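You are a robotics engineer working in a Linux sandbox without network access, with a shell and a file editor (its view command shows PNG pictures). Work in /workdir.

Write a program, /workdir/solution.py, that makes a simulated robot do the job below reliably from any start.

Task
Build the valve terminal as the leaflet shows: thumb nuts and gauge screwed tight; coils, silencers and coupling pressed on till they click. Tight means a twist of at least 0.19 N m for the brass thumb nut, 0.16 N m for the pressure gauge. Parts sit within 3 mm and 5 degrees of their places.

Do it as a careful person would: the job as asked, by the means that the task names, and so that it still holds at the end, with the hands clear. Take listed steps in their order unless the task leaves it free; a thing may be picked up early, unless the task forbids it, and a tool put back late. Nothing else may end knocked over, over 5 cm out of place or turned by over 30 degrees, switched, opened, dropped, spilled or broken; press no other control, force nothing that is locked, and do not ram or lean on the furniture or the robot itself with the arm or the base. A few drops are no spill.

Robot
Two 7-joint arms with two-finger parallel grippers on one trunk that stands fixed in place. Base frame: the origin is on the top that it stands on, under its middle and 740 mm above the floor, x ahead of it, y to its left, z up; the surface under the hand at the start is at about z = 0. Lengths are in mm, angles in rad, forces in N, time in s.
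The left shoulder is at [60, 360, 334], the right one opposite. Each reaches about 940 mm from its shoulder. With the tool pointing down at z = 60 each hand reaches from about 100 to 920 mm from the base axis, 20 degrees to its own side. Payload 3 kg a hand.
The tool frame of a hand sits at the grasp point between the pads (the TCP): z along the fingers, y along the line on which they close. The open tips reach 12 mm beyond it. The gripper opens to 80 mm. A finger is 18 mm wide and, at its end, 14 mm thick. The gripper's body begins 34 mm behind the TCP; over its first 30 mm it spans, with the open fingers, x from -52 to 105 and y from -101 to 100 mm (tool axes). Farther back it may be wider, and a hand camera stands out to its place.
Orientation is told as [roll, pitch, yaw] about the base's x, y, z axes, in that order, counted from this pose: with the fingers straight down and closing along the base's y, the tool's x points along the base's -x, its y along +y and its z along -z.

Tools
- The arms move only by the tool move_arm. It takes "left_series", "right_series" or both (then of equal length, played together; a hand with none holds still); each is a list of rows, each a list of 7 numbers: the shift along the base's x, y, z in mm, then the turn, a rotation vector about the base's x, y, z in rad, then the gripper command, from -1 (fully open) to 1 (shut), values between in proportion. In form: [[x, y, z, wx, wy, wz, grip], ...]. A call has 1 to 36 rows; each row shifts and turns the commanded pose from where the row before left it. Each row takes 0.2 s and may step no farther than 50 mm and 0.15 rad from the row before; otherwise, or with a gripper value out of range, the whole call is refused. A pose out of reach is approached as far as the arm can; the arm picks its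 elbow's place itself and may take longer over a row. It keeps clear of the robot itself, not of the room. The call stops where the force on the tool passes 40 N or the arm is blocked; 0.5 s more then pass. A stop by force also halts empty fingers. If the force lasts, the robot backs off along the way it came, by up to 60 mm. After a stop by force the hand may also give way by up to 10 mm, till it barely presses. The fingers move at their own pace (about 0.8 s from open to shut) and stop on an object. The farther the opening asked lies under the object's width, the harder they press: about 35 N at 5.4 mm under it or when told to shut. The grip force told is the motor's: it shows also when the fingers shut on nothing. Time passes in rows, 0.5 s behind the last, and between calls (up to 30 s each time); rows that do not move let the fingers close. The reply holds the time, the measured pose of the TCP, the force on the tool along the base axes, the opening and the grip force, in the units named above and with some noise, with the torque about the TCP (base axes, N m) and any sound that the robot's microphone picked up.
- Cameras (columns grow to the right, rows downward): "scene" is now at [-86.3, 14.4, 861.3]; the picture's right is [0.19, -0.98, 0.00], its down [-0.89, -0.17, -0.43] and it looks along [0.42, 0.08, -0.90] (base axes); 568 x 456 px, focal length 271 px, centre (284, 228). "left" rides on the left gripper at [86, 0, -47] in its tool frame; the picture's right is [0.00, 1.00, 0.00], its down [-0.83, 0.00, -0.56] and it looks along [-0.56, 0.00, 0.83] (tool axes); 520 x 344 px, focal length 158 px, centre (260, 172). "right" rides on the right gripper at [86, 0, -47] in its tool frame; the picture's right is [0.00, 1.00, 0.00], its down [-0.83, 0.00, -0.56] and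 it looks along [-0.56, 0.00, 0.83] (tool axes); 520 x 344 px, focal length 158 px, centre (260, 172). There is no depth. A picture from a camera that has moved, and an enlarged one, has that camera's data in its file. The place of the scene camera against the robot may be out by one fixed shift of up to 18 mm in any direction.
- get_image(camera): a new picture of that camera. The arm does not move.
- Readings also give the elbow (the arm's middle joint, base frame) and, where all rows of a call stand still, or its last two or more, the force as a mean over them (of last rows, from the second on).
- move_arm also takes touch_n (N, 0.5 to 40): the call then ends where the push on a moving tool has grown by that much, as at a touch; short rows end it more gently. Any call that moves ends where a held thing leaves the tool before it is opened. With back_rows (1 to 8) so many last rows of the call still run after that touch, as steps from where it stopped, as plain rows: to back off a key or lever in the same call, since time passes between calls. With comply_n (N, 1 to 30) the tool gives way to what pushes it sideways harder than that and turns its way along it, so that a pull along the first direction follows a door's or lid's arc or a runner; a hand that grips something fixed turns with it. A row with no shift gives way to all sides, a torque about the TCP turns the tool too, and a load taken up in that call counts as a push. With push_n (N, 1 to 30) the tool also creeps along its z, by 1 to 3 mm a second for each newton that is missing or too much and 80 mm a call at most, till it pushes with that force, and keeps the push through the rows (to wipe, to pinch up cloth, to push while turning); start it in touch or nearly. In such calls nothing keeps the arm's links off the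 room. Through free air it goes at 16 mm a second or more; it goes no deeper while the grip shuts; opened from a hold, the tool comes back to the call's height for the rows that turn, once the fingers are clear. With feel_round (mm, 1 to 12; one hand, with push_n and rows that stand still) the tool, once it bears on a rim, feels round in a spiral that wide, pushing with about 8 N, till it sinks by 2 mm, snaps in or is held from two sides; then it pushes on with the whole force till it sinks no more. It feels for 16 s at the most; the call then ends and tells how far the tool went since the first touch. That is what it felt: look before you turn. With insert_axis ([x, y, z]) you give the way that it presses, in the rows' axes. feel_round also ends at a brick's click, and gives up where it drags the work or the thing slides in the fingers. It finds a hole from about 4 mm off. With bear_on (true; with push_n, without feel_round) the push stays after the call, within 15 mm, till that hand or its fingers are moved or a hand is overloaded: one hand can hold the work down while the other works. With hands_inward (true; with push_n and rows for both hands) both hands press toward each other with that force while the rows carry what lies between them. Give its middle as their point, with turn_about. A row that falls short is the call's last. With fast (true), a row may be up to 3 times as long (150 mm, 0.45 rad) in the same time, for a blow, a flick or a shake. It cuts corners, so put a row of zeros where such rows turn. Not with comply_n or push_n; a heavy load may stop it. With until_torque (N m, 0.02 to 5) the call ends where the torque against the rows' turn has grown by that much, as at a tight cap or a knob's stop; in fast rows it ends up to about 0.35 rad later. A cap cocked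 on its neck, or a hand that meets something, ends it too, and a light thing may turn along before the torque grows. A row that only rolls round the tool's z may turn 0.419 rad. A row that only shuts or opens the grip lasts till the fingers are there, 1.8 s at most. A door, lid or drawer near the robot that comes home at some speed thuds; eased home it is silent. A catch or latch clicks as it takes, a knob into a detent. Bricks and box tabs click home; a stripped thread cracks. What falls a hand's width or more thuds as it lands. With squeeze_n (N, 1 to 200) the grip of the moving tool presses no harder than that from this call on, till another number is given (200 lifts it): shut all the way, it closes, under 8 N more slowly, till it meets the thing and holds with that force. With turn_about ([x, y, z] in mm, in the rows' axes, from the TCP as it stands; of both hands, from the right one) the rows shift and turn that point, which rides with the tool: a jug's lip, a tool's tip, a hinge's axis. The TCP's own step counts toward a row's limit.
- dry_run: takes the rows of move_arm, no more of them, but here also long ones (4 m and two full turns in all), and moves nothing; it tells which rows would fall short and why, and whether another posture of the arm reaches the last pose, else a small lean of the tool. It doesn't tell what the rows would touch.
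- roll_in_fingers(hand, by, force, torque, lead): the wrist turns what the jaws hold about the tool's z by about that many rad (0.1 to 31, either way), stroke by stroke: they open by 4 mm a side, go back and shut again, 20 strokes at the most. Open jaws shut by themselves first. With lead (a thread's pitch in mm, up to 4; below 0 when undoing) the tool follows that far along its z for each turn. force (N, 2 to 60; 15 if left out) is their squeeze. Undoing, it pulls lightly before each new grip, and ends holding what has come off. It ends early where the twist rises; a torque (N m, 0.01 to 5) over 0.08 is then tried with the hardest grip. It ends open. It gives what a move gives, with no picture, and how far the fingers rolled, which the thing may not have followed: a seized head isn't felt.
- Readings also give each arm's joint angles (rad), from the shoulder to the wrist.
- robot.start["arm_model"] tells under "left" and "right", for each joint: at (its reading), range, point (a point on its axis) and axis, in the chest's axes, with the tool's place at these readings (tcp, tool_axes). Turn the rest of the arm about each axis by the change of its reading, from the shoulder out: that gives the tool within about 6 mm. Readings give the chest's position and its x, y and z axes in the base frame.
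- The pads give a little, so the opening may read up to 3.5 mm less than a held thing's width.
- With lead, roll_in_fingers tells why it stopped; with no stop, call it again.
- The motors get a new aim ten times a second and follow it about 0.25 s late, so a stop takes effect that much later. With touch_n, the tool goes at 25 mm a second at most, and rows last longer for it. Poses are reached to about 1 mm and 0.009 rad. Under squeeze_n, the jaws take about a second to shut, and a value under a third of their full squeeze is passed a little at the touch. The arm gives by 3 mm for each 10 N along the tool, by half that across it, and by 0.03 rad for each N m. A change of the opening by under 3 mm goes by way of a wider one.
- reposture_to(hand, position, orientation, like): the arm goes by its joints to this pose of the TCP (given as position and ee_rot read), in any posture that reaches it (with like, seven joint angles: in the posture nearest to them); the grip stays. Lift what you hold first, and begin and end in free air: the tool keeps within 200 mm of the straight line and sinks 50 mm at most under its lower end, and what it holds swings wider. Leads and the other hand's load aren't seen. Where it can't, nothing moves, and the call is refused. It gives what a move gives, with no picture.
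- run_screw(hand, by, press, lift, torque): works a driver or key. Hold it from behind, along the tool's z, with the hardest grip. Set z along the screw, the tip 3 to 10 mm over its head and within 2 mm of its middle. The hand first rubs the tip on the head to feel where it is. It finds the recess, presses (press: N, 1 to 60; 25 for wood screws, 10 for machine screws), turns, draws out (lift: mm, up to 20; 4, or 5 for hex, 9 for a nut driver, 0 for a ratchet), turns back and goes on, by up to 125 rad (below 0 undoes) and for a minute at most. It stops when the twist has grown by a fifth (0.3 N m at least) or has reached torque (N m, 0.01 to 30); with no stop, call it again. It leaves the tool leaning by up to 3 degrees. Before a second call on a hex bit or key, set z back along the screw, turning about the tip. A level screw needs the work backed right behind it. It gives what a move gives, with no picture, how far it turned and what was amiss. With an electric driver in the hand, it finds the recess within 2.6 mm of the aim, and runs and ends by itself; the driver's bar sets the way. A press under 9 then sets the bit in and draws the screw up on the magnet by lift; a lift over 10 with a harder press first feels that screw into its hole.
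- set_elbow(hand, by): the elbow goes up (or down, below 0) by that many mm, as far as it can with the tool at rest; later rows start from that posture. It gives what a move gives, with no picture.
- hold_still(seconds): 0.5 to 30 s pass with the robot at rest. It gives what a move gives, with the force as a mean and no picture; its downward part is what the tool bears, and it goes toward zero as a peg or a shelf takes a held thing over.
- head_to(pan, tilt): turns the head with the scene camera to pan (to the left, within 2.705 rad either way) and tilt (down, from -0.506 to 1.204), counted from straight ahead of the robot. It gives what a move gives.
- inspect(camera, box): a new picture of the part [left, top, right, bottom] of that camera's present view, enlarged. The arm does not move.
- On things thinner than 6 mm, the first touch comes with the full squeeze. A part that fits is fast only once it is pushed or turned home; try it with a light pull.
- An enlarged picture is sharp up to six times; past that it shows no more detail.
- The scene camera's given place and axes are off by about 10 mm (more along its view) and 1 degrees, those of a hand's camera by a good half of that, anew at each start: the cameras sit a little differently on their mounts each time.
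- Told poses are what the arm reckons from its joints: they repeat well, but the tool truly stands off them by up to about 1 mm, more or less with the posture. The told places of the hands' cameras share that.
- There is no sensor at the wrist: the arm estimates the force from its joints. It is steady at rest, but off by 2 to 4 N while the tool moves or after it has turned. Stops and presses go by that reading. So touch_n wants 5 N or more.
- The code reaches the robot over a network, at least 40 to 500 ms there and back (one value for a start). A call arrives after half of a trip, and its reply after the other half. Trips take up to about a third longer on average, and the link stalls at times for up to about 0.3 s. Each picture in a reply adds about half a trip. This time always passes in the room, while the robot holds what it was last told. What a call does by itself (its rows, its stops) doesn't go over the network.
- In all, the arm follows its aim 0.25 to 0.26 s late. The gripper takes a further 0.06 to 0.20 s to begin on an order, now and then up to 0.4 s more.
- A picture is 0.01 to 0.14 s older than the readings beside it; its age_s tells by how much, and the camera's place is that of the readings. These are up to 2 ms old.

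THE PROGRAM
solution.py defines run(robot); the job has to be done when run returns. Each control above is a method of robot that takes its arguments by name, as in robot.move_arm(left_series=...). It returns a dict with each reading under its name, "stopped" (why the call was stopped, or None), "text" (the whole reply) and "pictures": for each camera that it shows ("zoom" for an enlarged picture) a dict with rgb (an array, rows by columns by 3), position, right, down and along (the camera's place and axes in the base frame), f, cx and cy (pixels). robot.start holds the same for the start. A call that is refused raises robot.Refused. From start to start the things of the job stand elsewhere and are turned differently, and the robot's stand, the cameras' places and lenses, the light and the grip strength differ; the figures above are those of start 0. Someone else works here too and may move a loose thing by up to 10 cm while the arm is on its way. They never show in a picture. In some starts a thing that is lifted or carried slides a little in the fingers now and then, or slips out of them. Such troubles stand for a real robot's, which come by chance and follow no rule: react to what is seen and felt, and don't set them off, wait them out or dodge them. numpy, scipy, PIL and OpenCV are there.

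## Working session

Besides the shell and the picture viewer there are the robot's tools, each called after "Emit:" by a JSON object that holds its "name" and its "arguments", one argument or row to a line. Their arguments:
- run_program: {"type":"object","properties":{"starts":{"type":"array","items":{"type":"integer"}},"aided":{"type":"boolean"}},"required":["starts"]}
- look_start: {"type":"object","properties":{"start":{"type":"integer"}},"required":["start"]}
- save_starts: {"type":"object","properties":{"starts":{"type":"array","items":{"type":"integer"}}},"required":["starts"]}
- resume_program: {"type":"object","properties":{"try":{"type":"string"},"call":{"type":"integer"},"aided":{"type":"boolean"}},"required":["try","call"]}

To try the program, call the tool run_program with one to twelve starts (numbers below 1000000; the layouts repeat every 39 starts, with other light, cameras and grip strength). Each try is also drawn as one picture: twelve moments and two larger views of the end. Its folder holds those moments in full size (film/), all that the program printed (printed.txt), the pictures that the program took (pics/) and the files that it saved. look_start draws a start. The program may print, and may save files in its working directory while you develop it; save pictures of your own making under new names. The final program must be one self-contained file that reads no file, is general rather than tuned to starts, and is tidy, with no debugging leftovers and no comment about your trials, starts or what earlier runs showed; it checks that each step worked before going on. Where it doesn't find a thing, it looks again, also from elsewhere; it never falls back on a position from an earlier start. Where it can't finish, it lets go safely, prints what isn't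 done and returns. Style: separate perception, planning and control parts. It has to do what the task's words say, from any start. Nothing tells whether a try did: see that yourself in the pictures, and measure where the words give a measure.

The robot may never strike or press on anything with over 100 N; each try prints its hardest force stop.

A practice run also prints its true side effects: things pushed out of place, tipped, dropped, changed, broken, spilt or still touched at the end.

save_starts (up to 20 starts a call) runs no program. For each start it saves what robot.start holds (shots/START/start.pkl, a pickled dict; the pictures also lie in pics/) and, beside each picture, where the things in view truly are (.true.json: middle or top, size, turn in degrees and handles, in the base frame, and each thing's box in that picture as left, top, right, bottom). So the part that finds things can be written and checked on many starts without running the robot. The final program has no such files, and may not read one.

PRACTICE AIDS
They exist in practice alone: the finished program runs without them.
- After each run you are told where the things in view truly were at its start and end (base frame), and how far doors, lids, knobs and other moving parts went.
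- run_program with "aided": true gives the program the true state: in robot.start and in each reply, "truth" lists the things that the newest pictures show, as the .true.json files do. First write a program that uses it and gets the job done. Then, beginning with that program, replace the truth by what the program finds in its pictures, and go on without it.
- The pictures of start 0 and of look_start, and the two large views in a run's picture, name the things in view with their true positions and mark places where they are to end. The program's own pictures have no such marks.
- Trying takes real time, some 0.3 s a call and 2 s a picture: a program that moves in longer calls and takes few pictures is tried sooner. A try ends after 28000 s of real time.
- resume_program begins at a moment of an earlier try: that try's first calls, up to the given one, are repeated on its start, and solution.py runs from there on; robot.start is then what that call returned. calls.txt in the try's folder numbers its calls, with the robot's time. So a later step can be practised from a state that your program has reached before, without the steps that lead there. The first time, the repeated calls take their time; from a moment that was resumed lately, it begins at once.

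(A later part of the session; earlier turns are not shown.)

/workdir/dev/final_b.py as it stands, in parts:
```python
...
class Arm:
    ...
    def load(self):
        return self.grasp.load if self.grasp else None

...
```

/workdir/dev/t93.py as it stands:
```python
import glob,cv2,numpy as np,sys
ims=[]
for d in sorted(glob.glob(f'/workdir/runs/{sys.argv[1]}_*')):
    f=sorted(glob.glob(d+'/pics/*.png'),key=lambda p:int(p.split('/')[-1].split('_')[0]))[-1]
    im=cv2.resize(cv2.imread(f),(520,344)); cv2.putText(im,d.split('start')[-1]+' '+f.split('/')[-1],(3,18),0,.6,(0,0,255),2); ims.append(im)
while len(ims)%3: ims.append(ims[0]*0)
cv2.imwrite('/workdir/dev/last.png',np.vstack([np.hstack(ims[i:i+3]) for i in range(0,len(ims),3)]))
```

```bash
cd /workdir && cmp solution.py dev/final_b.py && echo final_b; grep -v '^  #' runs/049_start35/out.txt | cut -c1-300 | tail -11
```

```text
final_b
find_leaflet: leaflet(547.5,-170.6,0.0 y-1.9 t62.0 m0.82) cpu0.6
take_stock: plate(274.0,97.0,10.0 y177.8 t0.0 m0.90) plate(282.4,167.9,10.0 y-171.3 t0.0 m0.92) plate(280.9,-2.2,10.0 y179.7 t0.0 m0.92) plate(284.0,39.6,10.0 y174.0 t0.0 m0.90) block(129.4,-67.2,-0.0 y82.7 t0.0 m0.99) nut(446.8,-227.3,0.0 y155.5 t0.0 m0.97) nut(209.6,-343.9,0.0 y128.3 t0.0 m0.98) c
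plan: seal plate of 1: right cost 12.1 gauge(396.5,-493.5,8.0 y-159.4 t0.0 m0.70) [396.5,-493.5,44.0 h-30 l0] w36 o54.0 c0.0 cpu3.7
take_stock: bar(399.6,-481.1,-0.0 y99.6 t0.0 m0.84) gauge(396.3,-491.6,8.0 y-163.3 t0.0 m0.75) 
plan: seal plate of 1: right cost 10.5 gauge(396.3,-491.6,8.0 y-163.3 t0.0 m0.75) [396.3,-491.6,44.0 h-30 l0] w36 o54.0 c0.0 cpu4.3
fit_resting: gauge(396.3,-491.6,8.0 y-163.3 t0.0 m0.75) -> gauge(395.9,-491.5,8.0 y-155.8 t0.0 m0.76) TRUE-est [-0.9 -0.5  0.5] y140.0 t0 
fit[fetch]: gauge(395.9,-491.5,8.0 y-155.8 t0.0 m0.76) -> gauge(396.2,-491.6,8.0 y-150.0 t0.0 m0.77)  TRUE-est [-1.2 -0.4  0.5] y140.0 t0
fit_load: gauge(-0.4,-0.0,35.7 y-180.0 t179.9 m1.00) -> gauge(-0.5,0.2,35.7 y180.0 t179.9 m0.64) TRUE-est [-1.  -0.6 -0.3] y170.0 t0 
take_stock: gauge(518.1,-468.6,-0.0 y4.2 t0.0 m0.84) bar(399.5,-481.3,-0.1 y99.5 t0.0 m0.95) silencer(436.5,-326.8,-0.0 y71.5 t0.0 m0.87) cpu1.1
take_stock: nut(209.3,-345.3,0.0 y127.5 t0.0 m1.00) bar(399.8,-481.0,-0.1 y99.4 t0.0 m0.97) gauge(518.3,-468.3,-0.0 y-2.8 t0.0 m0.76) cpu2.1
END t171 real 184 cpu 23
```

Emit:
{"name": "run_program", "arguments": {
  "starts": [815,788,790,791,792,797,794,799,802,780],
  "aided": false
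}}

```text
start 815: the program ran to its end; ended at 1125 s after 704 calls; force stops 0; side effects: none; picture: runs/050_start815/film.png
truly, at the start (base frame, mm): seal plate middle [280.0, -2.0, 12.0], turned -90.0 degrees; solenoid valve middle [214.0, -255.0, 26.0], turned 22.0 degrees; seal plate middle [283.0, 40.0, 12.0], turned -96.0 degrees; solenoid valve middle [474.0, -27.0, 26.0], turned -130.0 degrees; seal plate middle [273.0, 98.0, 12.0], turned -92.0 degrees; blanking block middle [127.0, -69.0, 14.0], turned -7.0 degrees; seal plate middle [282.0, 170.0, 12.0], turned -81.0 degrees; solenoid valve middle [533.0, 162.0, 26.0], turned 177.0 degrees; clamp bar middle [399.0, -481.0, 4.0], turned -81.0 degrees; brass thumb nut middle [446.0, -227.0, 8.0], turned -147.0 degrees; brass thumb nut middle [208.0, -345.0, 8.0], turned 76.0 degrees; valve coil middle [406.0, -40.0, 14.0], turned 2.0 degrees; valve coil middle [422.0, 62.0, 14.0], turned -91.0 degrees; valve coil middle [501.0, -106.0, 14.0], turned -36.0 degrees; pressure gauge middle [395.0, -492.0, 25.0], turned 140.0 degrees; silencer middle [436.0, -327.0, 23.0], turned -116.0 degrees
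truly, at the end (base frame, mm): solenoid valve middle [355.0, -266.0, 57.0], turned -90.0 degrees; solenoid valve middle [355.0, -134.0, 57.0], turned -90.0 degrees; blanking block middle [355.0, -222.0, 46.0], turned 90.0 degrees; solenoid valve middle [355.0, -178.0, 57.0], turned -90.0 degrees; clamp bar middle [339.0, -200.0, 64.0], turned 90.0 degrees; brass thumb nut middle [339.0, -92.0, 75.0], turned -16.0 degrees; brass thumb nut middle [339.0, -308.0, 75.0], turned -158.0 degrees; valve coil middle [369.0, -134.0, 74.0], turned 92.0 degrees; valve coil middle [369.0, -266.0, 74.0], turned -45.0 degrees; valve coil middle [369.0, -178.0, 74.0], turned -51.0 degrees; pressure gauge middle [287.0, -230.0, 38.0], turned -18.0 degrees; silencer middle [287.0, -110.0, 39.0], turned -108.0 degrees; silencer middle [287.0, -290.0, 39.0], turned -82.0 degrees; hose coupling middle [287.0, -170.0, 33.0], turned 53.0 degrees

start 788: the program ran to its end; ended at 1203 s after 770 calls; force stops 0; side effects: none; picture: runs/050_start788/film.png
truly, at the start (base frame, mm): seal plate middle [280.0, 98.0, 12.0], turned -90.0 degrees; solenoid valve middle [423.0, 330.0, 26.0], turned 132.0 degrees; seal plate middle [274.0, 159.0, 12.0], turned -92.0 degrees; solenoid valve middle [421.0, -80.0, 26.0], turned 52.0 degrees; seal plate middle [280.0, 208.0, 12.0], turned -94.0 degrees; blanking block middle [392.0, 256.0, 14.0], turned -79.0 degrees; seal plate middle [280.0, 266.0, 12.0], turned -90.0 degrees; solenoid valve middle [226.0, -60.0, 26.0], turned -18.0 degrees; clamp bar middle [471.0, -275.0, 4.0], turned -88.0 degrees; brass thumb nut middle [412.0, -172.0, 8.0], turned -70.0 degrees; brass thumb nut middle [215.0, -361.0,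 8.0], turned 36.0 degrees; valve coil middle [491.0, 198.0, 14.0], turned -96.0 degrees; valve coil middle [226.0, 9.0, 14.0], turned -19.0 degrees; valve coil middle [443.0, 71.0, 14.0], turned -126.0 degrees; pressure gauge middle [383.0, -499.0, 17.0], turned 37.0 degrees; valve leaflet middle [655.0, -24.0, 133.0], turned -91.0 degrees
truly, at the end (base frame, mm): solenoid valve middle [355.0, -78.0, 58.0], turned -90.0 degrees; solenoid valve middle [355.0, -34.0, 58.0], turned -90.0 degrees; blanking block middle [355.0, -122.0, 46.0], turned -90.0 degrees; solenoid valve middle [355.0, -166.0, 57.0], turned -90.0 degrees; clamp bar middle [339.0, -100.0, 64.0], turned 90.0 degrees; brass thumb nut middle [339.0, 8.0, 76.0], turned -83.0 degrees; brass thumb nut middle [339.0, -208.0, 75.0], turned 96.0 degrees; valve coil middle [369.0, -34.0, 74.0], turned -66.0 degrees; valve coil middle [369.0, -78.0, 74.0], turned -78.0 degrees; pressure gauge middle [383.0, -499.0, 17.0], turned 37.0 degrees; hose coupling middle [178.0, -424.0, 17.0], turned 46.0 degrees
trying again: the left arm was stopped: stopped in row 1 (left hand): the held thing left the tool; the commanded pose is now the measured one
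giving up: no valve coil was found that the hands can take
not done: put on the valve coil
not done: put on the pressure gauge
not done: tighten the pressure gauge
not done: put on the hose coupling
not done: put on the silencer
not done: put on the silencer

start 790: the program ran to its end; ended at 1512 s after 799 calls; force stops 1, the hardest at 40 N; side effects: none; picture: runs/050_start790/film.png
truly, at the start (base frame, mm): seal plate middle [285.0, -103.0, 12.0], turned -88.0 degrees; solenoid valve middle [89.0, -128.0, 26.0], turned -142.0 degrees; seal plate middle [281.0, -50.0, 12.0], turned -103.0 degrees; solenoid valve middle [206.0, 0.0, 26.0], turned -29.0 degrees; seal plate middle [286.0, 19.0, 12.0], turned -97.0 degrees; blanking block middle [386.0, -111.0, 14.0], turned -117.0 degrees; seal plate middle [280.0, 66.0, 12.0], turned -90.0 degrees; solenoid valve middle [408.0, 0.0, 26.0], turned -59.0 degrees; brass thumb nut middle [446.0, -530.0, 8.0], turned 131.0 degrees; brass thumb nut middle [525.0, -571.0, 8.0], turned -48.0 degrees; valve coil middle [441.0, -281.0, 14.0], turned -113.0 degrees; valve coil middle [433.0, -334.0, 14.0], turned -17.0 degrees; valve coil middle [175.0, 61.0, 14.0], turned 73.0 degrees; pressure gauge middle [226.0, -651.0, 17.0], turned -26.0 degrees; silencer middle [492.0, -513.0, 23.0], turned -66.0 degrees; silencer middle [183.0, -275.0, 23.0], turned -123.0 degrees
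truly, at the end (base frame, mm): seal plate middle [355.0, -234.0, 30.0], turned -89.0 degrees; solenoid valve middle [355.0, -278.0, 58.0], turned -90.0 degrees; seal plate middle [355.0, -278.0, 30.0], turned 89.0 degrees; solenoid valve middle [355.0, -234.0, 58.0], turned -90.0 degrees; seal plate middle [355.0, -366.0, 30.0], turned 90.0 degrees; blanking block middle [355.0, -322.0, 46.0], turned -90.0 degrees; seal plate middle [355.0, -322.0, 30.0], turned -90.0 degrees; solenoid valve middle [355.0, -366.0, 57.0], turned -90.0 degrees; clamp bar middle [339.0, -300.0, 64.0], turned 90.0 degrees; brass thumb nut middle [339.0, -408.0, 75.0], turned -138.0 degrees; brass thumb nut middle [339.0, -192.0, 76.0], turned 61.0 degrees; valve coil middle [369.0, -366.0, 74.0], turned -130.0 degrees; valve coil middle [369.0, -234.0, 74.0], turned 58.0 degrees; valve coil middle [369.0, -278.0, 74.0], turned 43.0 degrees; pressure gauge middle [287.0, -330.0, 38.0], turned 146.0 degrees; silencer middle [287.0, -390.0, 39.0], turned 84.0 degrees
trying again: the right arm finds no way to [ 339. -409.  114.]

start 791: the program ran to its end; ended at 1155 s after 675 calls; force stops 0; side effects: none; picture: runs/050_start791/film.png
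truly, at the start (base frame, mm): seal plate middle [272.0, 45.0, 12.0], turned -95.0 degrees; solenoid valve middle [167.0, 104.0, 26.0], turned 46.0 degrees; seal plate middle [276.0, 93.0, 12.0], turned -96.0 degrees; solenoid valve middle [471.0, 121.0, 26.0], turned 16.0 degrees; seal plate middle [283.0, 168.0, 12.0], turned -97.0 degrees; blanking block middle [357.0, 61.0, 14.0], turned 83.0 degrees; seal plate middle [275.0, 219.0, 12.0], turned -83.0 degrees; solenoid valve middle [233.0, -48.0, 26.0], turned 1.0 degrees; clamp bar middle [464.0, -211.0, 4.0], turned 59.0 degrees; brass thumb nut middle [243.0, -260.0, 8.0], turned -54.0 degrees; valve coil middle [459.0, -35.0, 14.0], turned 172.0 degrees; valve coil middle [354.0, 271.0, 14.0], turned -36.0 degrees; valve coil middle [420.0, 194.0, 14.0], turned 126.0 degrees; pressure gauge middle [442.0, -382.0, 17.0], turned -176.0 degrees; silencer middle [198.0, -174.0, 23.0], turned 97.0 degrees; silencer middle [488.0, -354.0, 23.0], turned -78.0 degrees
truly, at the end (base frame, mm): solenoid valve middle [355.0, -216.0, 57.0], turned -90.0 degrees; solenoid valve middle [355.0, -84.0, 57.0], turned -90.0 degrees; blanking block middle [355.0, -172.0, 46.0], turned 90.0 degrees; solenoid valve middle [355.0, -128.0, 57.0], turned -90.0 degrees; clamp bar middle [339.0, -151.0, 64.0], turned -90.0 degrees; brass thumb nut middle [339.0, -258.0, 75.0], turned -86.0 degrees; brass thumb nut middle [339.0, -42.0, 75.0], turned 142.0 degrees; valve coil middle [369.0, -84.0, 74.0], turned -173.0 degrees; valve coil middle [369.0, -216.0, 74.0], turned 9.0 degrees; valve coil middle [369.0, -128.0, 74.0], turned 112.0 degrees; pressure gauge middle [287.0, -180.0, 38.0], turned 26.0 degrees; silencer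 middle [287.0, -60.0, 39.0], turned 151.0 degrees; silencer middle [287.0, -240.0, 39.0], turned 78.0 degrees; hose coupling middle [287.0, -120.0, 33.0], turned 75.0 degrees

start 792: the program ran to its end; ended at 1444 s after 769 calls; force stops 0; side effects: none; picture: runs/050_start792/film.png
truly, at the start (base frame, mm): seal plate middle [289.0, 4.0, 12.0], turned -90.0 degrees; solenoid valve middle [491.0, -54.0, 26.0], turned -25.0 degrees; seal plate middle [280.0, 54.0, 12.0], turned -90.0 degrees; solenoid valve middle [488.0, -244.0, 26.0], turned 170.0 degrees; seal plate middle [274.0, 119.0, 12.0], turned -90.0 degrees; blanking block middle [101.0, 192.0, 14.0], turned 93.0 degrees; seal plate middle [284.0, 168.0, 12.0], turned -85.0 degrees; solenoid valve middle [425.0, -184.0, 26.0], turned 151.0 degrees; clamp bar middle [412.0, -560.0, 4.0], turned -86.0 degrees; brass thumb nut middle [417.0, -381.0, 8.0], turned 26.0 degrees; valve coil middle [526.0, 17.0, 14.0], turned -42.0 degrees; valve coil middle [490.0, -151.0, 14.0], turned -163.0 degrees; valve coil middle [121.0, 5.0, 14.0], turned -91.0 degrees; pressure gauge middle [501.0, -470.0, 17.0], turned -31.0 degrees; silencer middle [238.0, -144.0, 23.0], turned -58.0 degrees; silencer middle [243.0, -203.0, 23.0], turned -1.0 degrees
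truly, at the end (base frame, mm): solenoid valve middle [355.0, -178.0, 58.0], turned -90.0 degrees; solenoid valve middle [355.0, -266.0, 57.0], turned -90.0 degrees; seal plate middle [355.0, -222.0, 30.0], turned -90.0 degrees; blanking block middle [355.0, -222.0, 46.0], turned 90.0 degrees; seal plate middle [355.0, -266.0, 30.0], turned 90.0 degrees; solenoid valve middle [355.0, -134.0, 58.0], turned -90.0 degrees; clamp bar middle [339.0, -201.0, 64.0], turned 90.0 degrees; brass thumb nut middle [339.0, -308.0, 75.0], turned -74.0 degrees; brass thumb nut middle [339.0, -92.0, 75.0], turned 83.0 degrees; valve coil middle [369.0, -134.0, 74.0], turned -12.0 degrees; valve coil middle [369.0, -178.0, 74.0], turned -163.0 degrees; valve coil middle [369.0, -266.0, 74.0], turned 45.0 degrees; pressure gauge middle [287.0, -230.0, 38.0], turned 141.0 degrees; silencer middle [287.0, -110.0, 39.0], turned -80.0 degrees; silencer middle [287.0, -290.0, 39.0], turned -24.0 degrees
trying again: the twist on the thumb nut does not rise to 0.19 N m
trying again: the twist on the thumb nut does not rise to 0.19 N m

start 797: the program ran to its end; ended at 1176 s after 641 calls; force stops 1, the hardest at 40 N; side effects: none; picture: runs/050_start797/film.png
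truly, at the start (base frame, mm): seal plate middle [280.0, 154.0, 12.0], turned -85.0 degrees; solenoid valve middle [200.0, -39.0, 26.0], turned -18.0 degrees; seal plate middle [285.0, 210.0, 12.0], turned -91.0 degrees; solenoid valve middle [456.0, 278.0, 26.0], turned -135.0 degrees; seal plate middle [276.0, 276.0, 12.0], turned -91.0 degrees; blanking block middle [191.0, 351.0, 14.0], turned 170.0 degrees; seal plate middle [280.0, 316.0, 12.0], turned -90.0 degrees; solenoid valve middle [431.0, 2.0, 26.0], turned 0.0 degrees; clamp bar middle [296.0, -491.0, 4.0], turned -167.0 degrees; brass thumb nut middle [450.0, -299.0, 8.0], turned -91.0 degrees; brass thumb nut middle [145.0, -153.0, 8.0], turned -167.0 degrees; valve coil middle [385.0, 403.0, 14.0], turned -138.0 degrees; valve coil middle [381.0, 222.0, 14.0], turned -85.0 degrees; valve coil middle [156.0, 143.0, 14.0], turned -61.0 degrees; pressure gauge middle [369.0, -286.0, 17.0], turned -144.0 degrees; silencer middle [506.0, -304.0, 23.0], turned 165.0 degrees
truly, at the end (base frame, mm): solenoid valve middle [355.0, -28.0, 57.0], turned -89.0 degrees; solenoid valve middle [355.0, -116.0, 57.0], turned -89.0 degrees; seal plate middle [355.0, -72.0, 30.0], turned 90.0 degrees; blanking block middle [355.0, -72.0, 46.0], turned 90.0 degrees; seal plate middle [355.0, -116.0, 30.0], turned -90.0 degrees; solenoid valve middle [355.0, 16.0, 57.0], turned -90.0 degrees; clamp bar middle [339.0, -49.0, 64.0], turned 90.0 degrees; brass thumb nut middle [339.0, 58.0, 75.0], turned -139.0 degrees; brass thumb nut middle [339.0, -158.0, 75.0], turned -135.0 degrees; valve coil middle [369.0, -28.0, 74.0], turned -153.0 degrees; valve coil middle [369.0, 16.0, 74.0], turned -55.0 degrees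; valve coil middle [369.0, -116.0, 74.0], turned -136.0 degrees; pressure gauge middle [287.0, -80.0, 38.0], turned -107.0 degrees; silencer middle [287.0, 40.0, 39.0], turned 173.0 degrees; silencer middle [287.0, -140.0, 39.0], turned -178.0 degrees; hose coupling middle [287.0, -20.0, 33.0], turned -101.0 degrees
trying again: the valve coil does not lie as it was seen

start 794: the program ran to its end; ended at 1870 s after 917 calls; force stops 0; side effects: none; picture: runs/050_start794/film.png
truly, at the start (base frame, mm): seal plate middle [277.0, -199.0, 12.0], turned -86.0 degrees; solenoid valve middle [135.0, -106.0, 26.0], turned 73.0 degrees; seal plate middle [279.0, -141.0, 12.0], turned -90.0 degrees; solenoid valve middle [400.0, -21.0, 26.0], turned 59.0 degrees; seal plate middle [285.0, -89.0, 12.0], turned -83.0 degrees; blanking block middle [119.0, -182.0, 14.0], turned -175.0 degrees; seal plate middle [280.0, -34.0, 12.0], turned -90.0 degrees; solenoid valve middle [451.0, -198.0, 26.0], turned 136.0 degrees; clamp bar middle [506.0, -705.0, 4.0], turned -166.0 degrees; brass thumb nut middle [208.0, -448.0, 8.0], turned -44.0 degrees; brass thumb nut middle [157.0, -455.0, 8.0], turned 175.0 degrees; valve coil middle [456.0, -426.0, 14.0], turned 95.0 degrees; valve coil middle [372.0, -211.0, 14.0], turned 146.0 degrees; valve coil middle [211.0, -247.0, 14.0], turned -83.0 degrees; pressure gauge middle [184.0, -552.0, 17.0], turned 106.0 degrees; silencer middle [464.0, -277.0, 23.0], turned -146.0 degrees
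truly, at the end (base frame, mm): seal plate middle [355.0, -466.0, 30.0], turned -90.0 degrees; solenoid valve middle [355.0, -378.0, 57.0], turned -90.0 degrees; solenoid valve middle [355.0, -334.0, 58.0], turned -90.0 degrees; seal plate middle [355.0, -334.0, 30.0], turned -90.0 degrees; blanking block middle [355.0, -422.0, 46.0], turned 90.0 degrees; seal plate middle [355.0, -422.0, 30.0], turned 90.0 degrees; solenoid valve middle [355.0, -466.0, 57.0], turned -90.0 degrees; clamp bar middle [339.0, -400.0, 64.0], turned -90.0 degrees; brass thumb nut middle [339.0, -292.0, 76.0], turned 138.0 degrees; brass thumb nut middle [339.0, -508.0, 75.0], turned 65.0 degrees; valve coil middle [369.0, -378.0, 74.0], turned 141.0 degrees; valve coil middle [369.0, -334.0, 74.0], turned -154.0 degrees; valve coil middle [369.0, -466.0, 73.0], turned -161.0 degrees; pressure gauge middle [287.0, -430.0, 38.0], turned -112.0 degrees; silencer middle [287.0, -310.0, 39.0], turned -5.0 degrees; silencer middle [287.0, -490.0, 39.0], turned -124.0 degrees
trying again: the right arm fell short of [ 208. -447.   37.]
trying again: the right arm finds no way to [ 287. -430.  114.]
trying again: the right arm was stopped: stopped (right hand): the held thing left the tool; the commanded pose is now the measured one

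start 799: the program ran to its end; ended at 1399 s after 823 calls; force stops 0; side effects: none; picture: runs/050_start799/film.png
truly, at the start (base frame, mm): seal plate middle [280.0, -202.0, 12.0], turned -90.0 degrees; solenoid valve middle [52.0, -151.0, 26.0], turned 153.0 degrees; seal plate middle [283.0, -150.0, 12.0], turned -91.0 degrees; solenoid valve middle [428.0, -198.0, 26.0], turned 25.0 degrees; seal plate middle [282.0, -80.0, 12.0], turned -89.0 degrees; blanking block middle [545.0, -64.0, 14.0], turned 109.0 degrees; seal plate middle [280.0, -34.0, 12.0], turned -90.0 degrees; solenoid valve middle [476.0, -310.0, 26.0], turned 96.0 degrees; clamp bar middle [475.0, -529.0, 4.0], turned -109.0 degrees; brass thumb nut middle [219.0, -424.0, 8.0], turned 130.0 degrees; brass thumb nut middle [384.0, -681.0, 8.0], turned -127.0 degrees; valve coil middle [443.0, -50.0, 14.0], turned 56.0 degrees; valve coil middle [418.0, -311.0, 14.0], turned -95.0 degrees; valve coil middle [453.0, -378.0, 14.0], turned 93.0 degrees; silencer middle [251.0, -316.0, 23.0], turned 163.0 degrees; hose coupling middle [274.0, -826.0, 17.0], turned 71.0 degrees
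truly, at the end (base frame, mm): solenoid valve middle [355.0, -466.0, 57.0], turned -90.0 degrees; solenoid valve middle [355.0, -378.0, 57.0], turned -90.0 degrees; blanking block middle [355.0, -422.0, 46.0], turned -90.0 degrees; solenoid valve middle [355.0, -334.0, 57.0], turned -90.0 degrees; clamp bar middle [339.0, -400.0, 64.0], turned -90.0 degrees; brass thumb nut middle [339.0, -508.0, 75.0], turned 141.0 degrees; brass thumb nut middle [339.0, -292.0, 75.0], turned 72.0 degrees; valve coil middle [369.0, -378.0, 74.0], turned 101.0 degrees; valve coil middle [369.0, -334.0, 74.0], turned 174.0 degrees; valve coil middle [369.0, -466.0, 74.0], turned 63.0 degrees; pressure gauge middle [287.0, -430.0, 38.0], turned 65.0 degrees; silencer middle [287.0, -310.0, 39.0], turned -39.0 degrees; silencer middle [287.0, -490.0, 39.0], turned 15.0 degrees
trying again: the right arm finds no way to [ 251. -315.  143.]
trying again: the right arm finds no way to [ 287. -431.  114.]

start 802: the program ran to its end; ended at 1402 s after 718 calls; force stops 2, the hardest at 40 N; side effects: none; picture: runs/050_start802/film.png
truly, at the start (base frame, mm): seal plate middle [276.0, 141.0, 12.0], turned -94.0 degrees; solenoid valve middle [487.0, -137.0, 26.0], turned -37.0 degrees; seal plate middle [286.0, 196.0, 12.0], turned -94.0 degrees; solenoid valve middle [354.0, 396.0, 26.0], turned 123.0 degrees; seal plate middle [276.0, 270.0, 12.0], turned -87.0 degrees; blanking block middle [386.0, 208.0, 14.0], turned 112.0 degrees; seal plate middle [280.0, 316.0, 12.0], turned -90.0 degrees; solenoid valve middle [345.0, 302.0, 26.0], turned 7.0 degrees; clamp bar middle [417.0, -310.0, 4.0], turned -98.0 degrees; brass thumb nut middle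 [569.0, -285.0, 8.0], turned -45.0 degrees; brass thumb nut middle [339.0, -261.0, 8.0], turned 101.0 degrees; valve coil middle [201.0, 299.0, 14.0], turned -9.0 degrees; valve coil middle [425.0, -36.0, 14.0], turned 172.0 degrees; valve coil middle [184.0, 80.0, 14.0], turned -169.0 degrees; pressure gauge middle [403.0, -215.0, 17.0], turned 133.0 degrees; silencer middle [207.0, -84.0, 23.0], turned 81.0 degrees
truly, at the end (base frame, mm): solenoid valve middle [355.0, 16.0, 57.0], turned -90.0 degrees; seal plate middle [355.0, -28.0, 30.0], turned -89.0 degrees; solenoid valve middle [355.0, -116.0, 57.0], turned -90.0 degrees; seal plate middle [355.0, -72.0, 30.0], turned 90.0 degrees; blanking block middle [355.0, -72.0, 46.0], turned 90.0 degrees; seal plate middle [355.0, -116.0, 30.0], turned 90.0 degrees; solenoid valve middle [355.0, -28.0, 57.0], turned -90.0 degrees; clamp bar middle [340.0, -50.0, 64.0], turned -90.0 degrees; brass thumb nut middle [339.0, 58.0, 75.0], turned -99.0 degrees; brass thumb nut middle [339.0, -158.0, 75.0], turned 103.0 degrees; valve coil middle [369.0, -116.0, 74.0], turned 37.0 degrees; valve coil middle [369.0, 16.0, 74.0], turned 159.0 degrees; valve coil middle [369.0, -28.0, 74.0], turned 161.0 degrees; pressure gauge middle [287.0, -80.0, 38.0], turned 171.0 degrees; silencer middle [287.0, 40.0, 39.0], turned 134.0 degrees; silencer middle [287.0, -140.0, 39.0], turned -51.0 degrees
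trying again: the right arm was stopped: stopped in row 14 (right hand): the force on the tool passed its limit at 40 N (the readings are from after the stop); the commanded pose is now the measured one

start 780: the program ran to its end; ended at 1297 s after 732 calls; force stops 0; side effects: none; picture: runs/050_start780/film.png
truly, at the start (base frame, mm): seal plate middle [280.0, 303.0, 12.0], turned -83.0 degrees; solenoid valve middle [216.0, 9.0, 26.0], turned -21.0 degrees; seal plate middle [274.0, 363.0, 12.0], turned -96.0 degrees; solenoid valve middle [423.0, 148.0, 26.0], turned 143.0 degrees; seal plate middle [277.0, 408.0, 12.0], turned -88.0 degrees; blanking block middle [547.0, 404.0, 14.0], turned -99.0 degrees; seal plate middle [284.0, 463.0, 12.0], turned -87.0 degrees; solenoid valve middle [399.0, 501.0, 26.0], turned -82.0 degrees; clamp bar middle [555.0, -171.0, 4.0], turned 27.0 degrees; brass thumb nut middle [461.0, 31.0, 8.0], turned -10.0 degrees; brass thumb nut middle [379.0, -118.0, 8.0], turned 164.0 degrees; valve coil middle [467.0, 251.0, 14.0], turned -45.0 degrees; valve coil middle [191.0, 92.0, 14.0], turned 84.0 degrees; valve coil middle [398.0, 354.0, 14.0], turned -144.0 degrees; pressure gauge middle [150.0, -127.0, 17.0], turned 122.0 degrees; silencer middle [95.0, -226.0, 23.0], turned 143.0 degrees
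truly, at the end (base frame, mm): seal plate middle [355.0, 166.0, 30.0], turned 90.0 degrees; solenoid valve middle [355.0, 122.0, 58.0], turned -90.0 degrees; seal plate middle [355.0, 122.0, 30.0], turned -90.0 degrees; solenoid valve middle [355.0, 166.0, 58.0], turned -90.0 degrees; seal plate middle [355.0, 78.0, 30.0], turned -90.0 degrees; blanking block middle [355.0, 78.0, 46.0], turned 90.0 degrees; seal plate middle [355.0, 34.0, 30.0], turned 90.0 degrees; solenoid valve middle [355.0, 34.0, 57.0], turned -90.0 degrees; clamp bar middle [339.0, 100.0, 64.0], turned -90.0 degrees; brass thumb nut middle [339.0, 208.0, 76.0], turned -25.0 degrees; brass thumb nut middle [339.0, -8.0, 75.0], turned 145.0 degrees; valve coil middle [369.0, 122.0, 74.0], turned -15.0 degrees; valve coil middle [369.0, 166.0, 74.0], turned 11.0 degrees; valve coil middle [369.0, 34.0, 74.0], turned -139.0 degrees; pressure gauge middle [287.0, 70.0, 38.0], turned 174.0 degrees; silencer middle [287.0, 10.0, 39.0], turned -112.0 degrees
trying again: the hose coupling stays 14.1 mm short of its seat
trying again: the hose coupling stays 6.6 mm short of its seat
```

```bash
cd /workdir && python dev/t93.py 050; grep -n -i "left the tool\|thud" runs/050_start788/calls.txt | head; tail -60 runs/050_start788/calls.txt | tr '\n' ';' | cut -c1-1500; echo; ls runs/050_start788/pics/*.png | sed 's/.*\///' | awk -F_ '$1>520' | tr '\n' ' '
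```

```text
711 1093.3 s inspect;712 1093.4 s inspect;713 1101.8 s reposture_to;714 1104.1 s reposture_to;715 1106.8 s reposture_to;716 1109.7 s reposture_to;717 1111.6 s reposture_to;718 1114.4 s reposture_to;719 1117.2 s reposture_to;720 1119.2 s reposture_to;721 1122.0 s reposture_to;722 1122.1 s dry_run;723 1122.8 s move_arm;724 1122.9 s inspect;725 1123.0 s inspect;726 1128.5 s dry_run;727 1133.2 s move_arm;728 1133.3 s inspect;729 1133.3 s inspect;730 1133.4 s inspect;731 1133.5 s inspect;732 1136.4 s dry_run;733 1139.3 s move_arm;734 1139.4 s inspect;735 1139.4 s inspect;736 1145.4 s reposture_to;737 1147.8 s reposture_to;738 1150.2 s reposture_to;739 1152.7 s reposture_to;740 1154.9 s reposture_to;741 1156.6 s reposture_to;742 1158.9 s reposture_to;743 1161.2 s reposture_to;744 1162.8 s reposture_to;745 1162.8 s dry_run;746 1163.5 s move_arm;747 1163.6 s inspect;748 1163.7 s inspect;749 1163.8 s inspect;750 1163.9 s inspect;751 1168.2 s reposture_to;752 1170.1 s reposture_to;753 1172.7 s reposture_to;754 1174.7 s reposture_to;755 1174.7 s dry_run;756 1178.2 s move_arm;757 1178.3 s inspect;758 1178.3 s inspect;759 1184.0 s reposture_to;760 1186.3 s reposture_to;761 1188.5 s reposture_to;762 1188.5 s dry_run;763 1189.3 s move_arm;764 1189.3 s inspect;765 1189.4 s inspect;766 1192.5 s reposture_to;767 1195.4 s reposture_to;768 1198.0 s reposture_to;769 1200.8 s reposture_to;770 1202.9 s reposture_to;

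534_zoom.png 537_zoom.png 539_zoom.png 551_zoom.png 559_zoom.png 562_zoom.png 564_zoom.png 578_zoom.png 579_zoom.png 580_zoom.png 581_zoom.png 585_zoom.png 587_zoom.png 596_zoom.png 601_zoom.png 604_zoom.png 605_zoom.png 606_zoom.png 607_zoom.png 610_zoom.png 611_zoom.png 612_zoom.png 613_zoom.png 621_scene.png 622_zoom.png 623_zoom.png 624_zoom.png 625_zoom.png 626_zoom.png 627_zoom.png 630_zoom.png 631_zoom.png 634_zoom.png 635_zoom.png 636_zoom.png 637_zoom.png 643_zoom.png 644_zoom.png 647_zoom.png 648_zoom.png 649_zoom.png 650_zoom.png 665_zoom.png 666_zoom.png 667_zoom.png 668_zoom.png 671_zoom.png 672_zoom.png 673_zoom.png 674_zoom.png 677_zoom.png 678_zoom.png 679_zoom.png 680_zoom.png 692_zoom.png 693_zoom.png 694_zoom.png 695_zoom.png 699_zoom.png 700_zoom.png 701_zoom.png 702_zoom.png 705_zoom.png 706_zoom.png 707_zoom.png 708_zoom.png 711_zoom.png 712_zoom.png 713_zoom.png 714_zoom.png 728_zoom.png 729_zoom.png 737_zoom.png 738_zoom.png 744_zoom.png 745_zoom.png 746_zoom.png 747_zoom.png 752_zoom.png 753_zoom.png 754_zoom.png 755_zoom.png 762_zoom.png 763_zoom.png 764_zoom.png 765_zoom.png 768_zoom.png 769_zoom.png 781_zoom.png 782_zoom.png 786_zoom.png 787_zoom.png 788_zoom.png 789_zoom.png 792_zoom.png 793_zoom.png 805_zoom.png 806_zoom.png 807_zoom.png 808_zoom.png 815_zoom.png 816_zoom.png 823_zoom.png 824_zoom.png 
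```

View /workdir/dev/last.png

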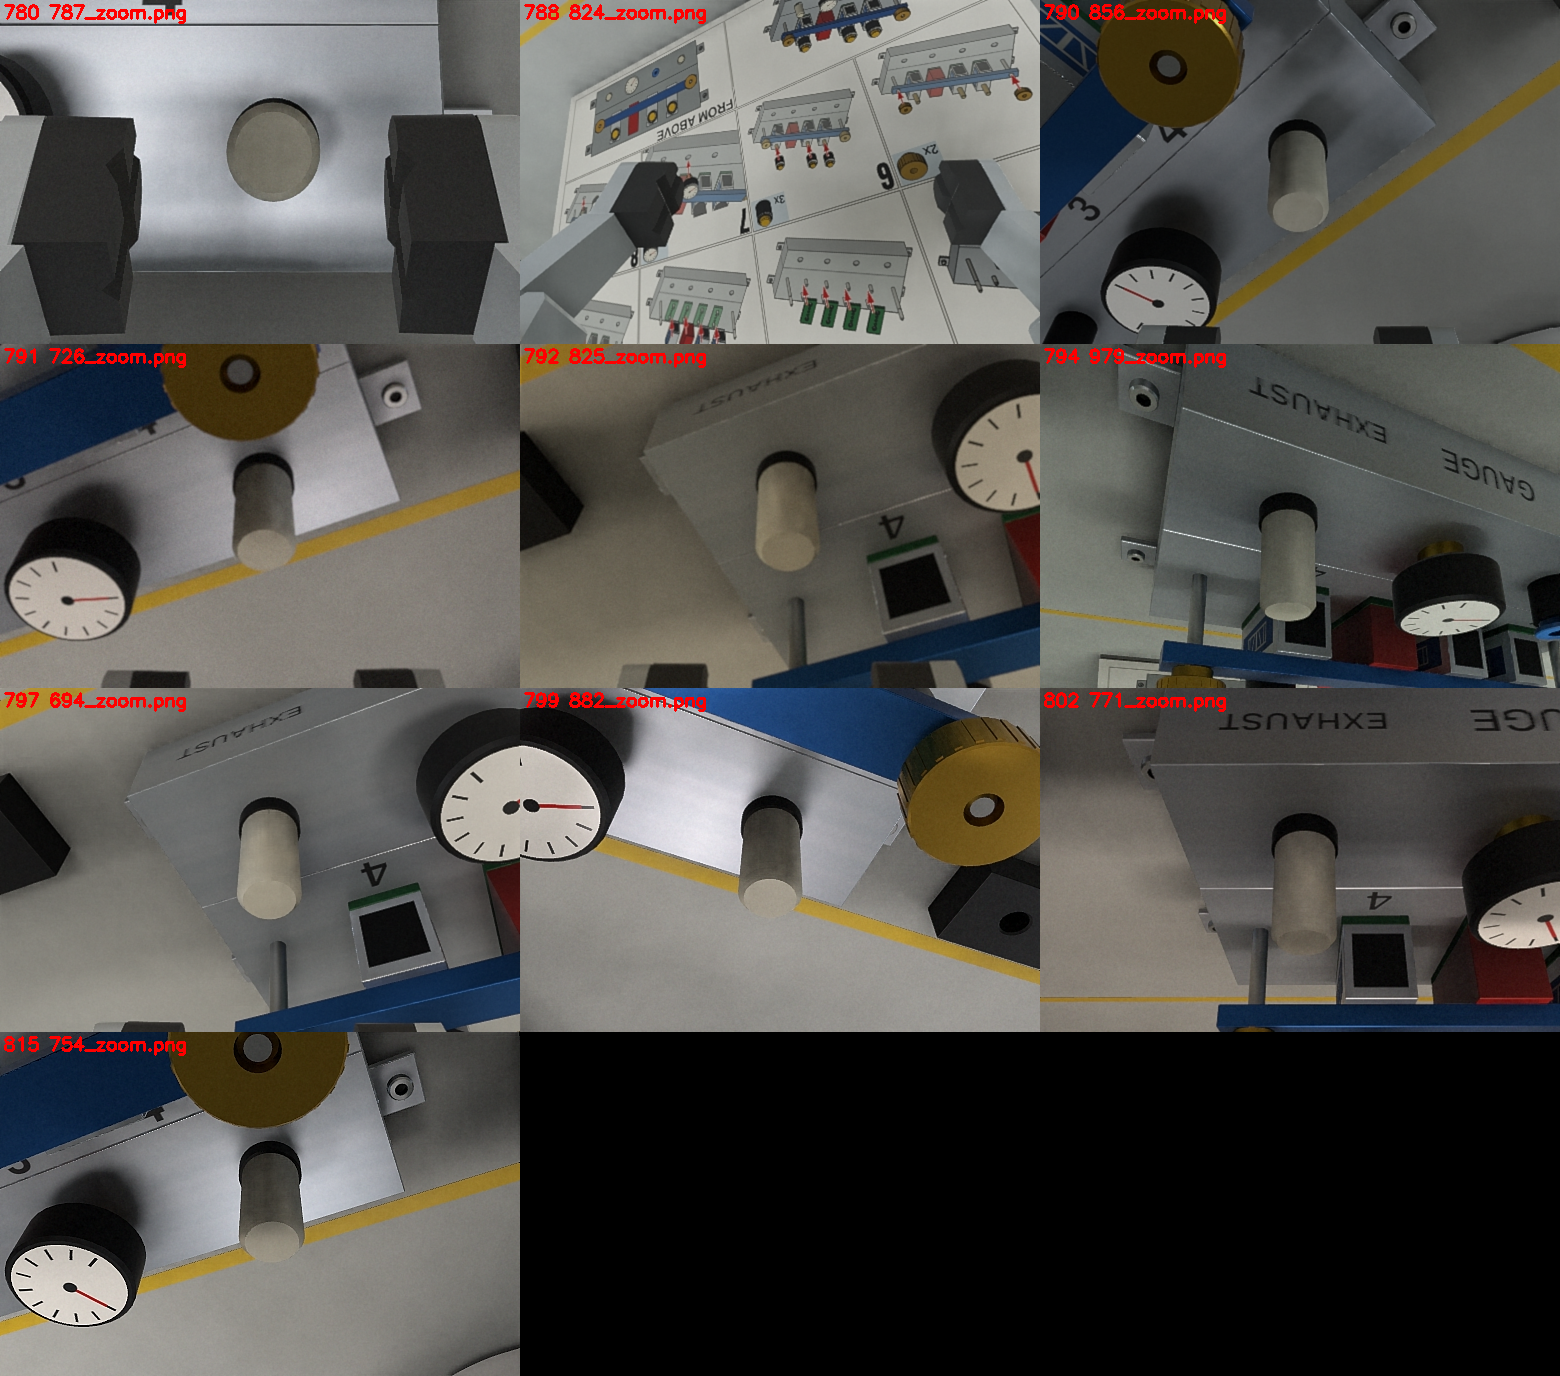

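View /workdir/runs/050_start788/film.png

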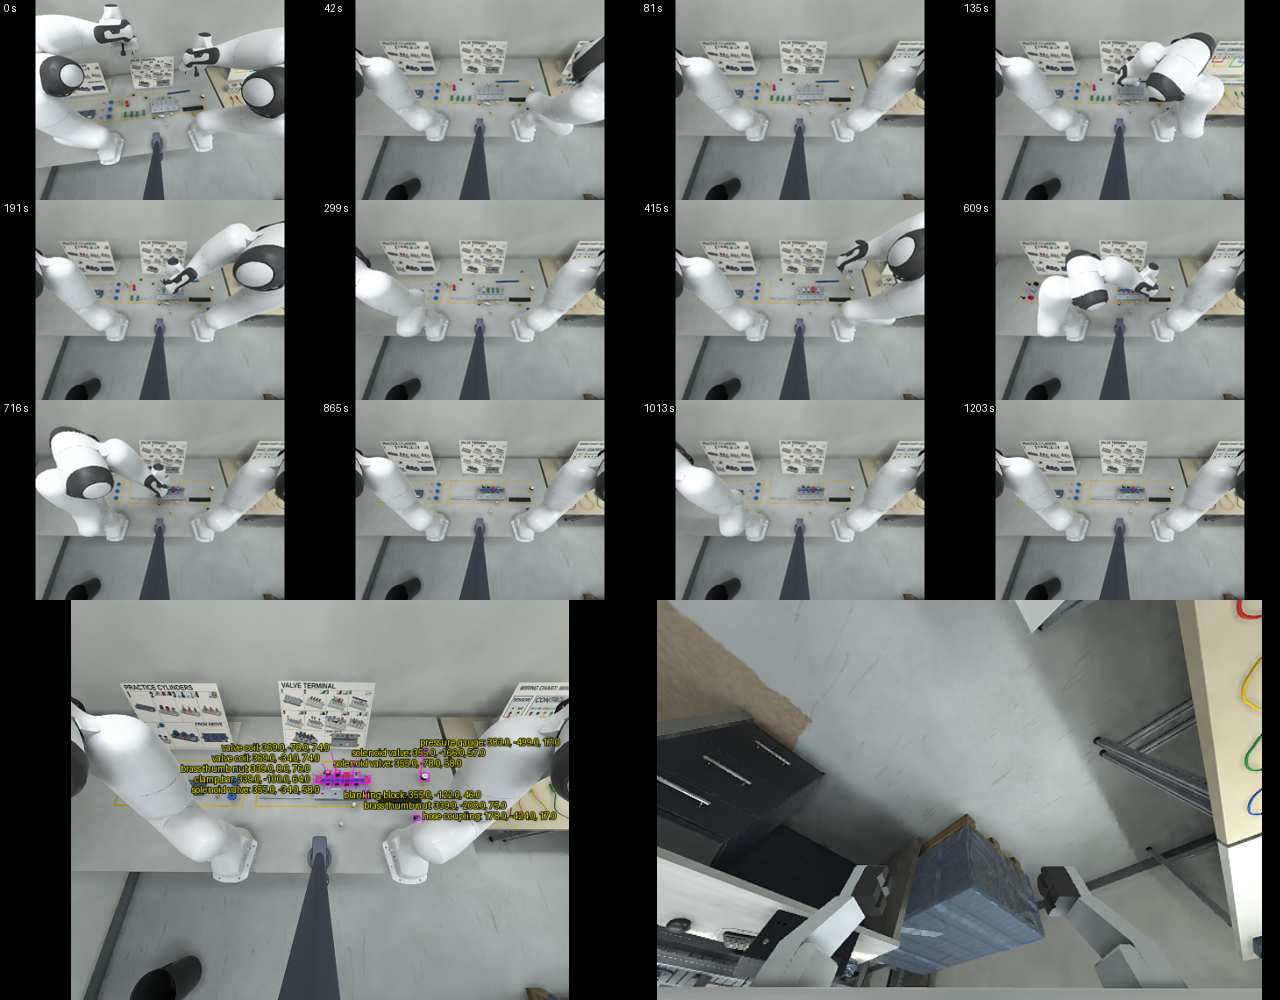

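```bash
cd /workdir && cmp solution.py dev/final_b.py && cat > dev/t99.py <<'E'
import glob,cv2,json,numpy as np
def pics(s): return sorted(glob.glob(f'/workdir/runs/050_start{s}/pics/*.png'),key=lambda p:int(p.split('/')[-1].split('_')[0]))
def proj(f,P):
    j=json.load(open(f[:-3]+'json')); v=np.array(P)-j['position']; z=v@j['along']
    return j['cx']+j['f']*(v@j['right'])/z, j['cy']+j['f']*(v@j['down'])/z, z
def tile(f,t):
    im=cv2.resize(cv2.imread(f),(390,258)); cv2.putText(im,t+' '+f.split('/')[-1][:-9],(3,18),0,.6,(0,0,255),2); return im
def save(ims,n,w=4):
    while len(ims)%w: ims.append(ims[0]*0)
    cv2.imwrite(f'/workdir/dev/{n}.png',np.vstack([np.hstack(ims[i:i+w]) for i in range(0,len(ims),w)]))
ims=[]
for s,y,what in ((790,-300,'cs'),(780,100,'cs'),(792,-200,'c'),(794,-400,'c'),(799,-400,'c'),(802,-50,'c')):
    for w in what:
        P=(287,y+30,33) if w=='c' else (287,y+90,39)
        f=[f for f in pics(s) if (lambda u,v,z:0<z<300 and abs(u-260)<60 and abs(v-172)<80)(*proj(f,P))][-1]
        ims.append(tile(f,f'{s} {w}'))
save(ims,'chk50')
save([tile(f,'') for f in pics(788) if 585<=int(f.split('/')[-1][:3])<=613],'drop788')
E
python dev/t99.py; sed -n 535,562p runs/050_start788/calls.txt | tr '\n' ';'; for n in 585 587 596 601 604 610; do cut -c1-140 runs/050_start788/pics/${n}_zoom.json; echo; done
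```

```text
535 816.2 s inspect;536 817.1 s move_arm;537 818.8 s move_arm;538 819.6 s move_arm;539 821.2 s move_arm;540 822.8 s move_arm;541 822.9 s dry_run;542 825.1 s move_arm;543 825.8 s move_arm;544 825.9 s inspect;545 827.1 s move_arm;546 830.9 s move_arm;547 832.3 s move_arm;548 833.4 s move_arm;549 833.5 s inspect;550 834.9 s dry_run;551 838.7 s move_arm;552 838.7 s inspect;553 838.8 s inspect;554 838.9 s inspect;555 839.0 s inspect;556 843.4 s dry_run;557 847.4 s move_arm;558 847.4 s inspect;559 847.5 s inspect;560 847.6 s inspect;561 847.7 s inspect;562 855.7 s reposture_to;{"position": [152.1, 51.8, 173.7], "right": [0.4978, 0.8673, 0.0054], "down": [0.7154, -0.414, 0.5627], "along": [0.4903, -0.2763, -0.8267],

{"position": [152.9, 52.1, 95.3], "right": [0.4964, 0.8681, 0.0047], "down": [0.7182, -0.4137, 0.5596], "along": [0.4877, -0.2744, -0.8288],

{"position": [371.1, 8.3, 172.1], "right": [1.0, -0.0038, 0.0011], "down": [-0.0037, -0.8277, 0.5611], "along": [-0.0012, -0.5611, -0.8277],

{"position": [370.2, 8.3, 159.2], "right": [0.9999, -0.0043, -0.0141], "down": [0.0044, -0.8245, 0.5658], "along": [-0.0141, -0.5658, -0.824

{"position": [316.3, -78.0, 198.6], "right": [-0.5017, 0.865, -0.0041], "down": [0.7153, 0.4175, 0.5604], "along": [0.4865, 0.2782, -0.8282]

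{"position": [407.1, 79.2, 198.0], "right": [1.0, -0.001, 0.0015], "down": [-0.0017, -0.829, 0.5592], "along": [0.0006, -0.5592, -0.829], "f
```

View /workdir/dev/chk50.png

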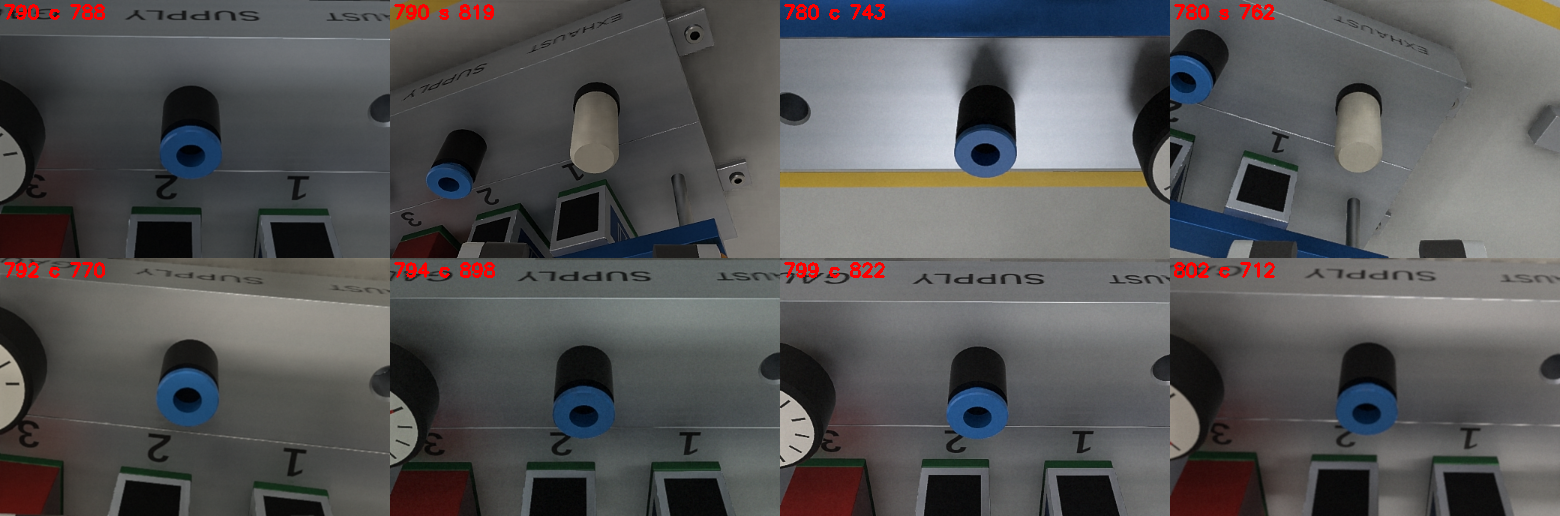

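View /workdir/dev/drop788.png

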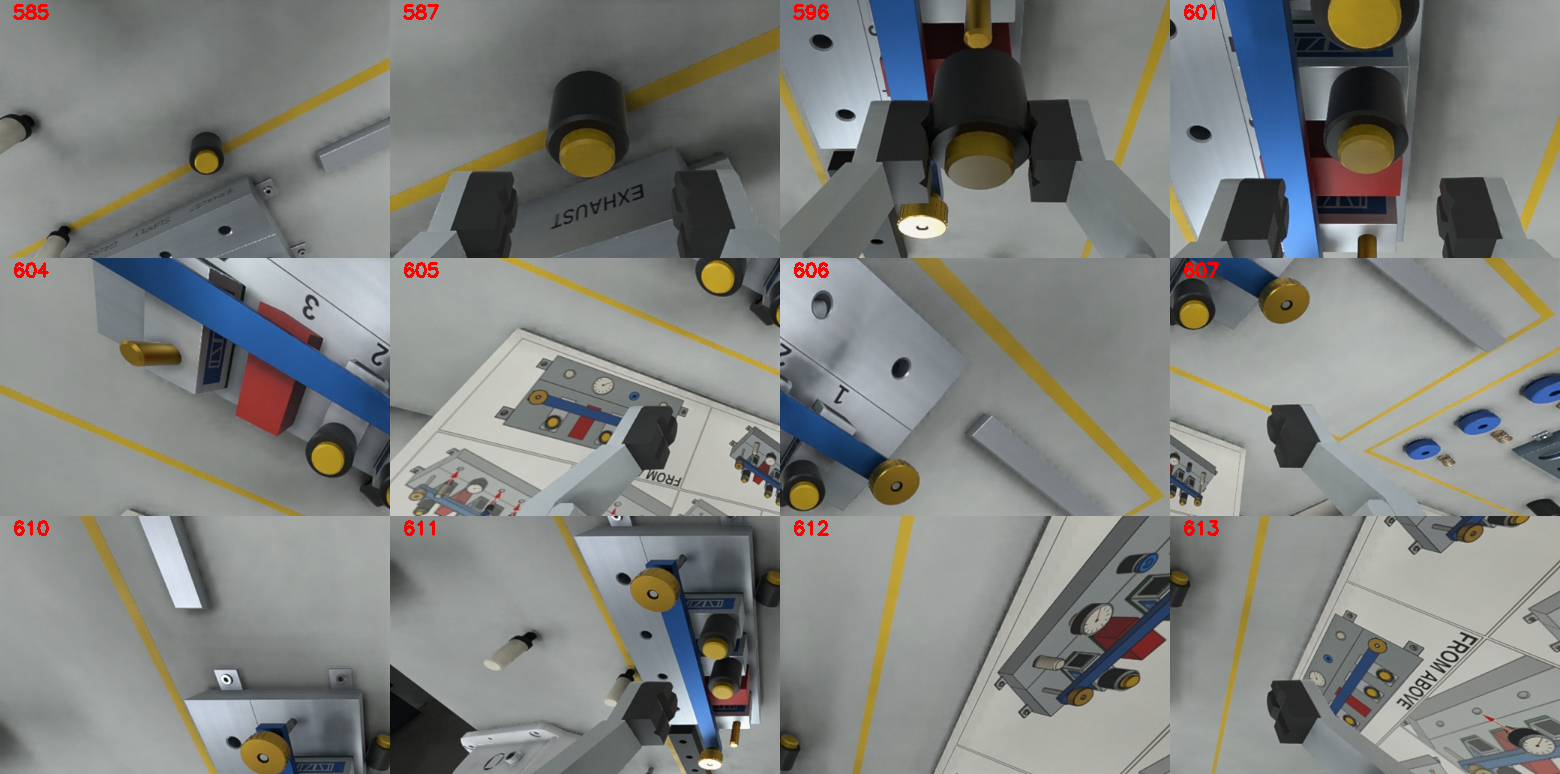

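Emit:
{"name": "save_starts", "arguments": {
  "starts": [788]
}}

```text
shots/788: start.pkl, pics/000_scene.true.json, pics/000_right.true.json, pics/000_left.true.json
```

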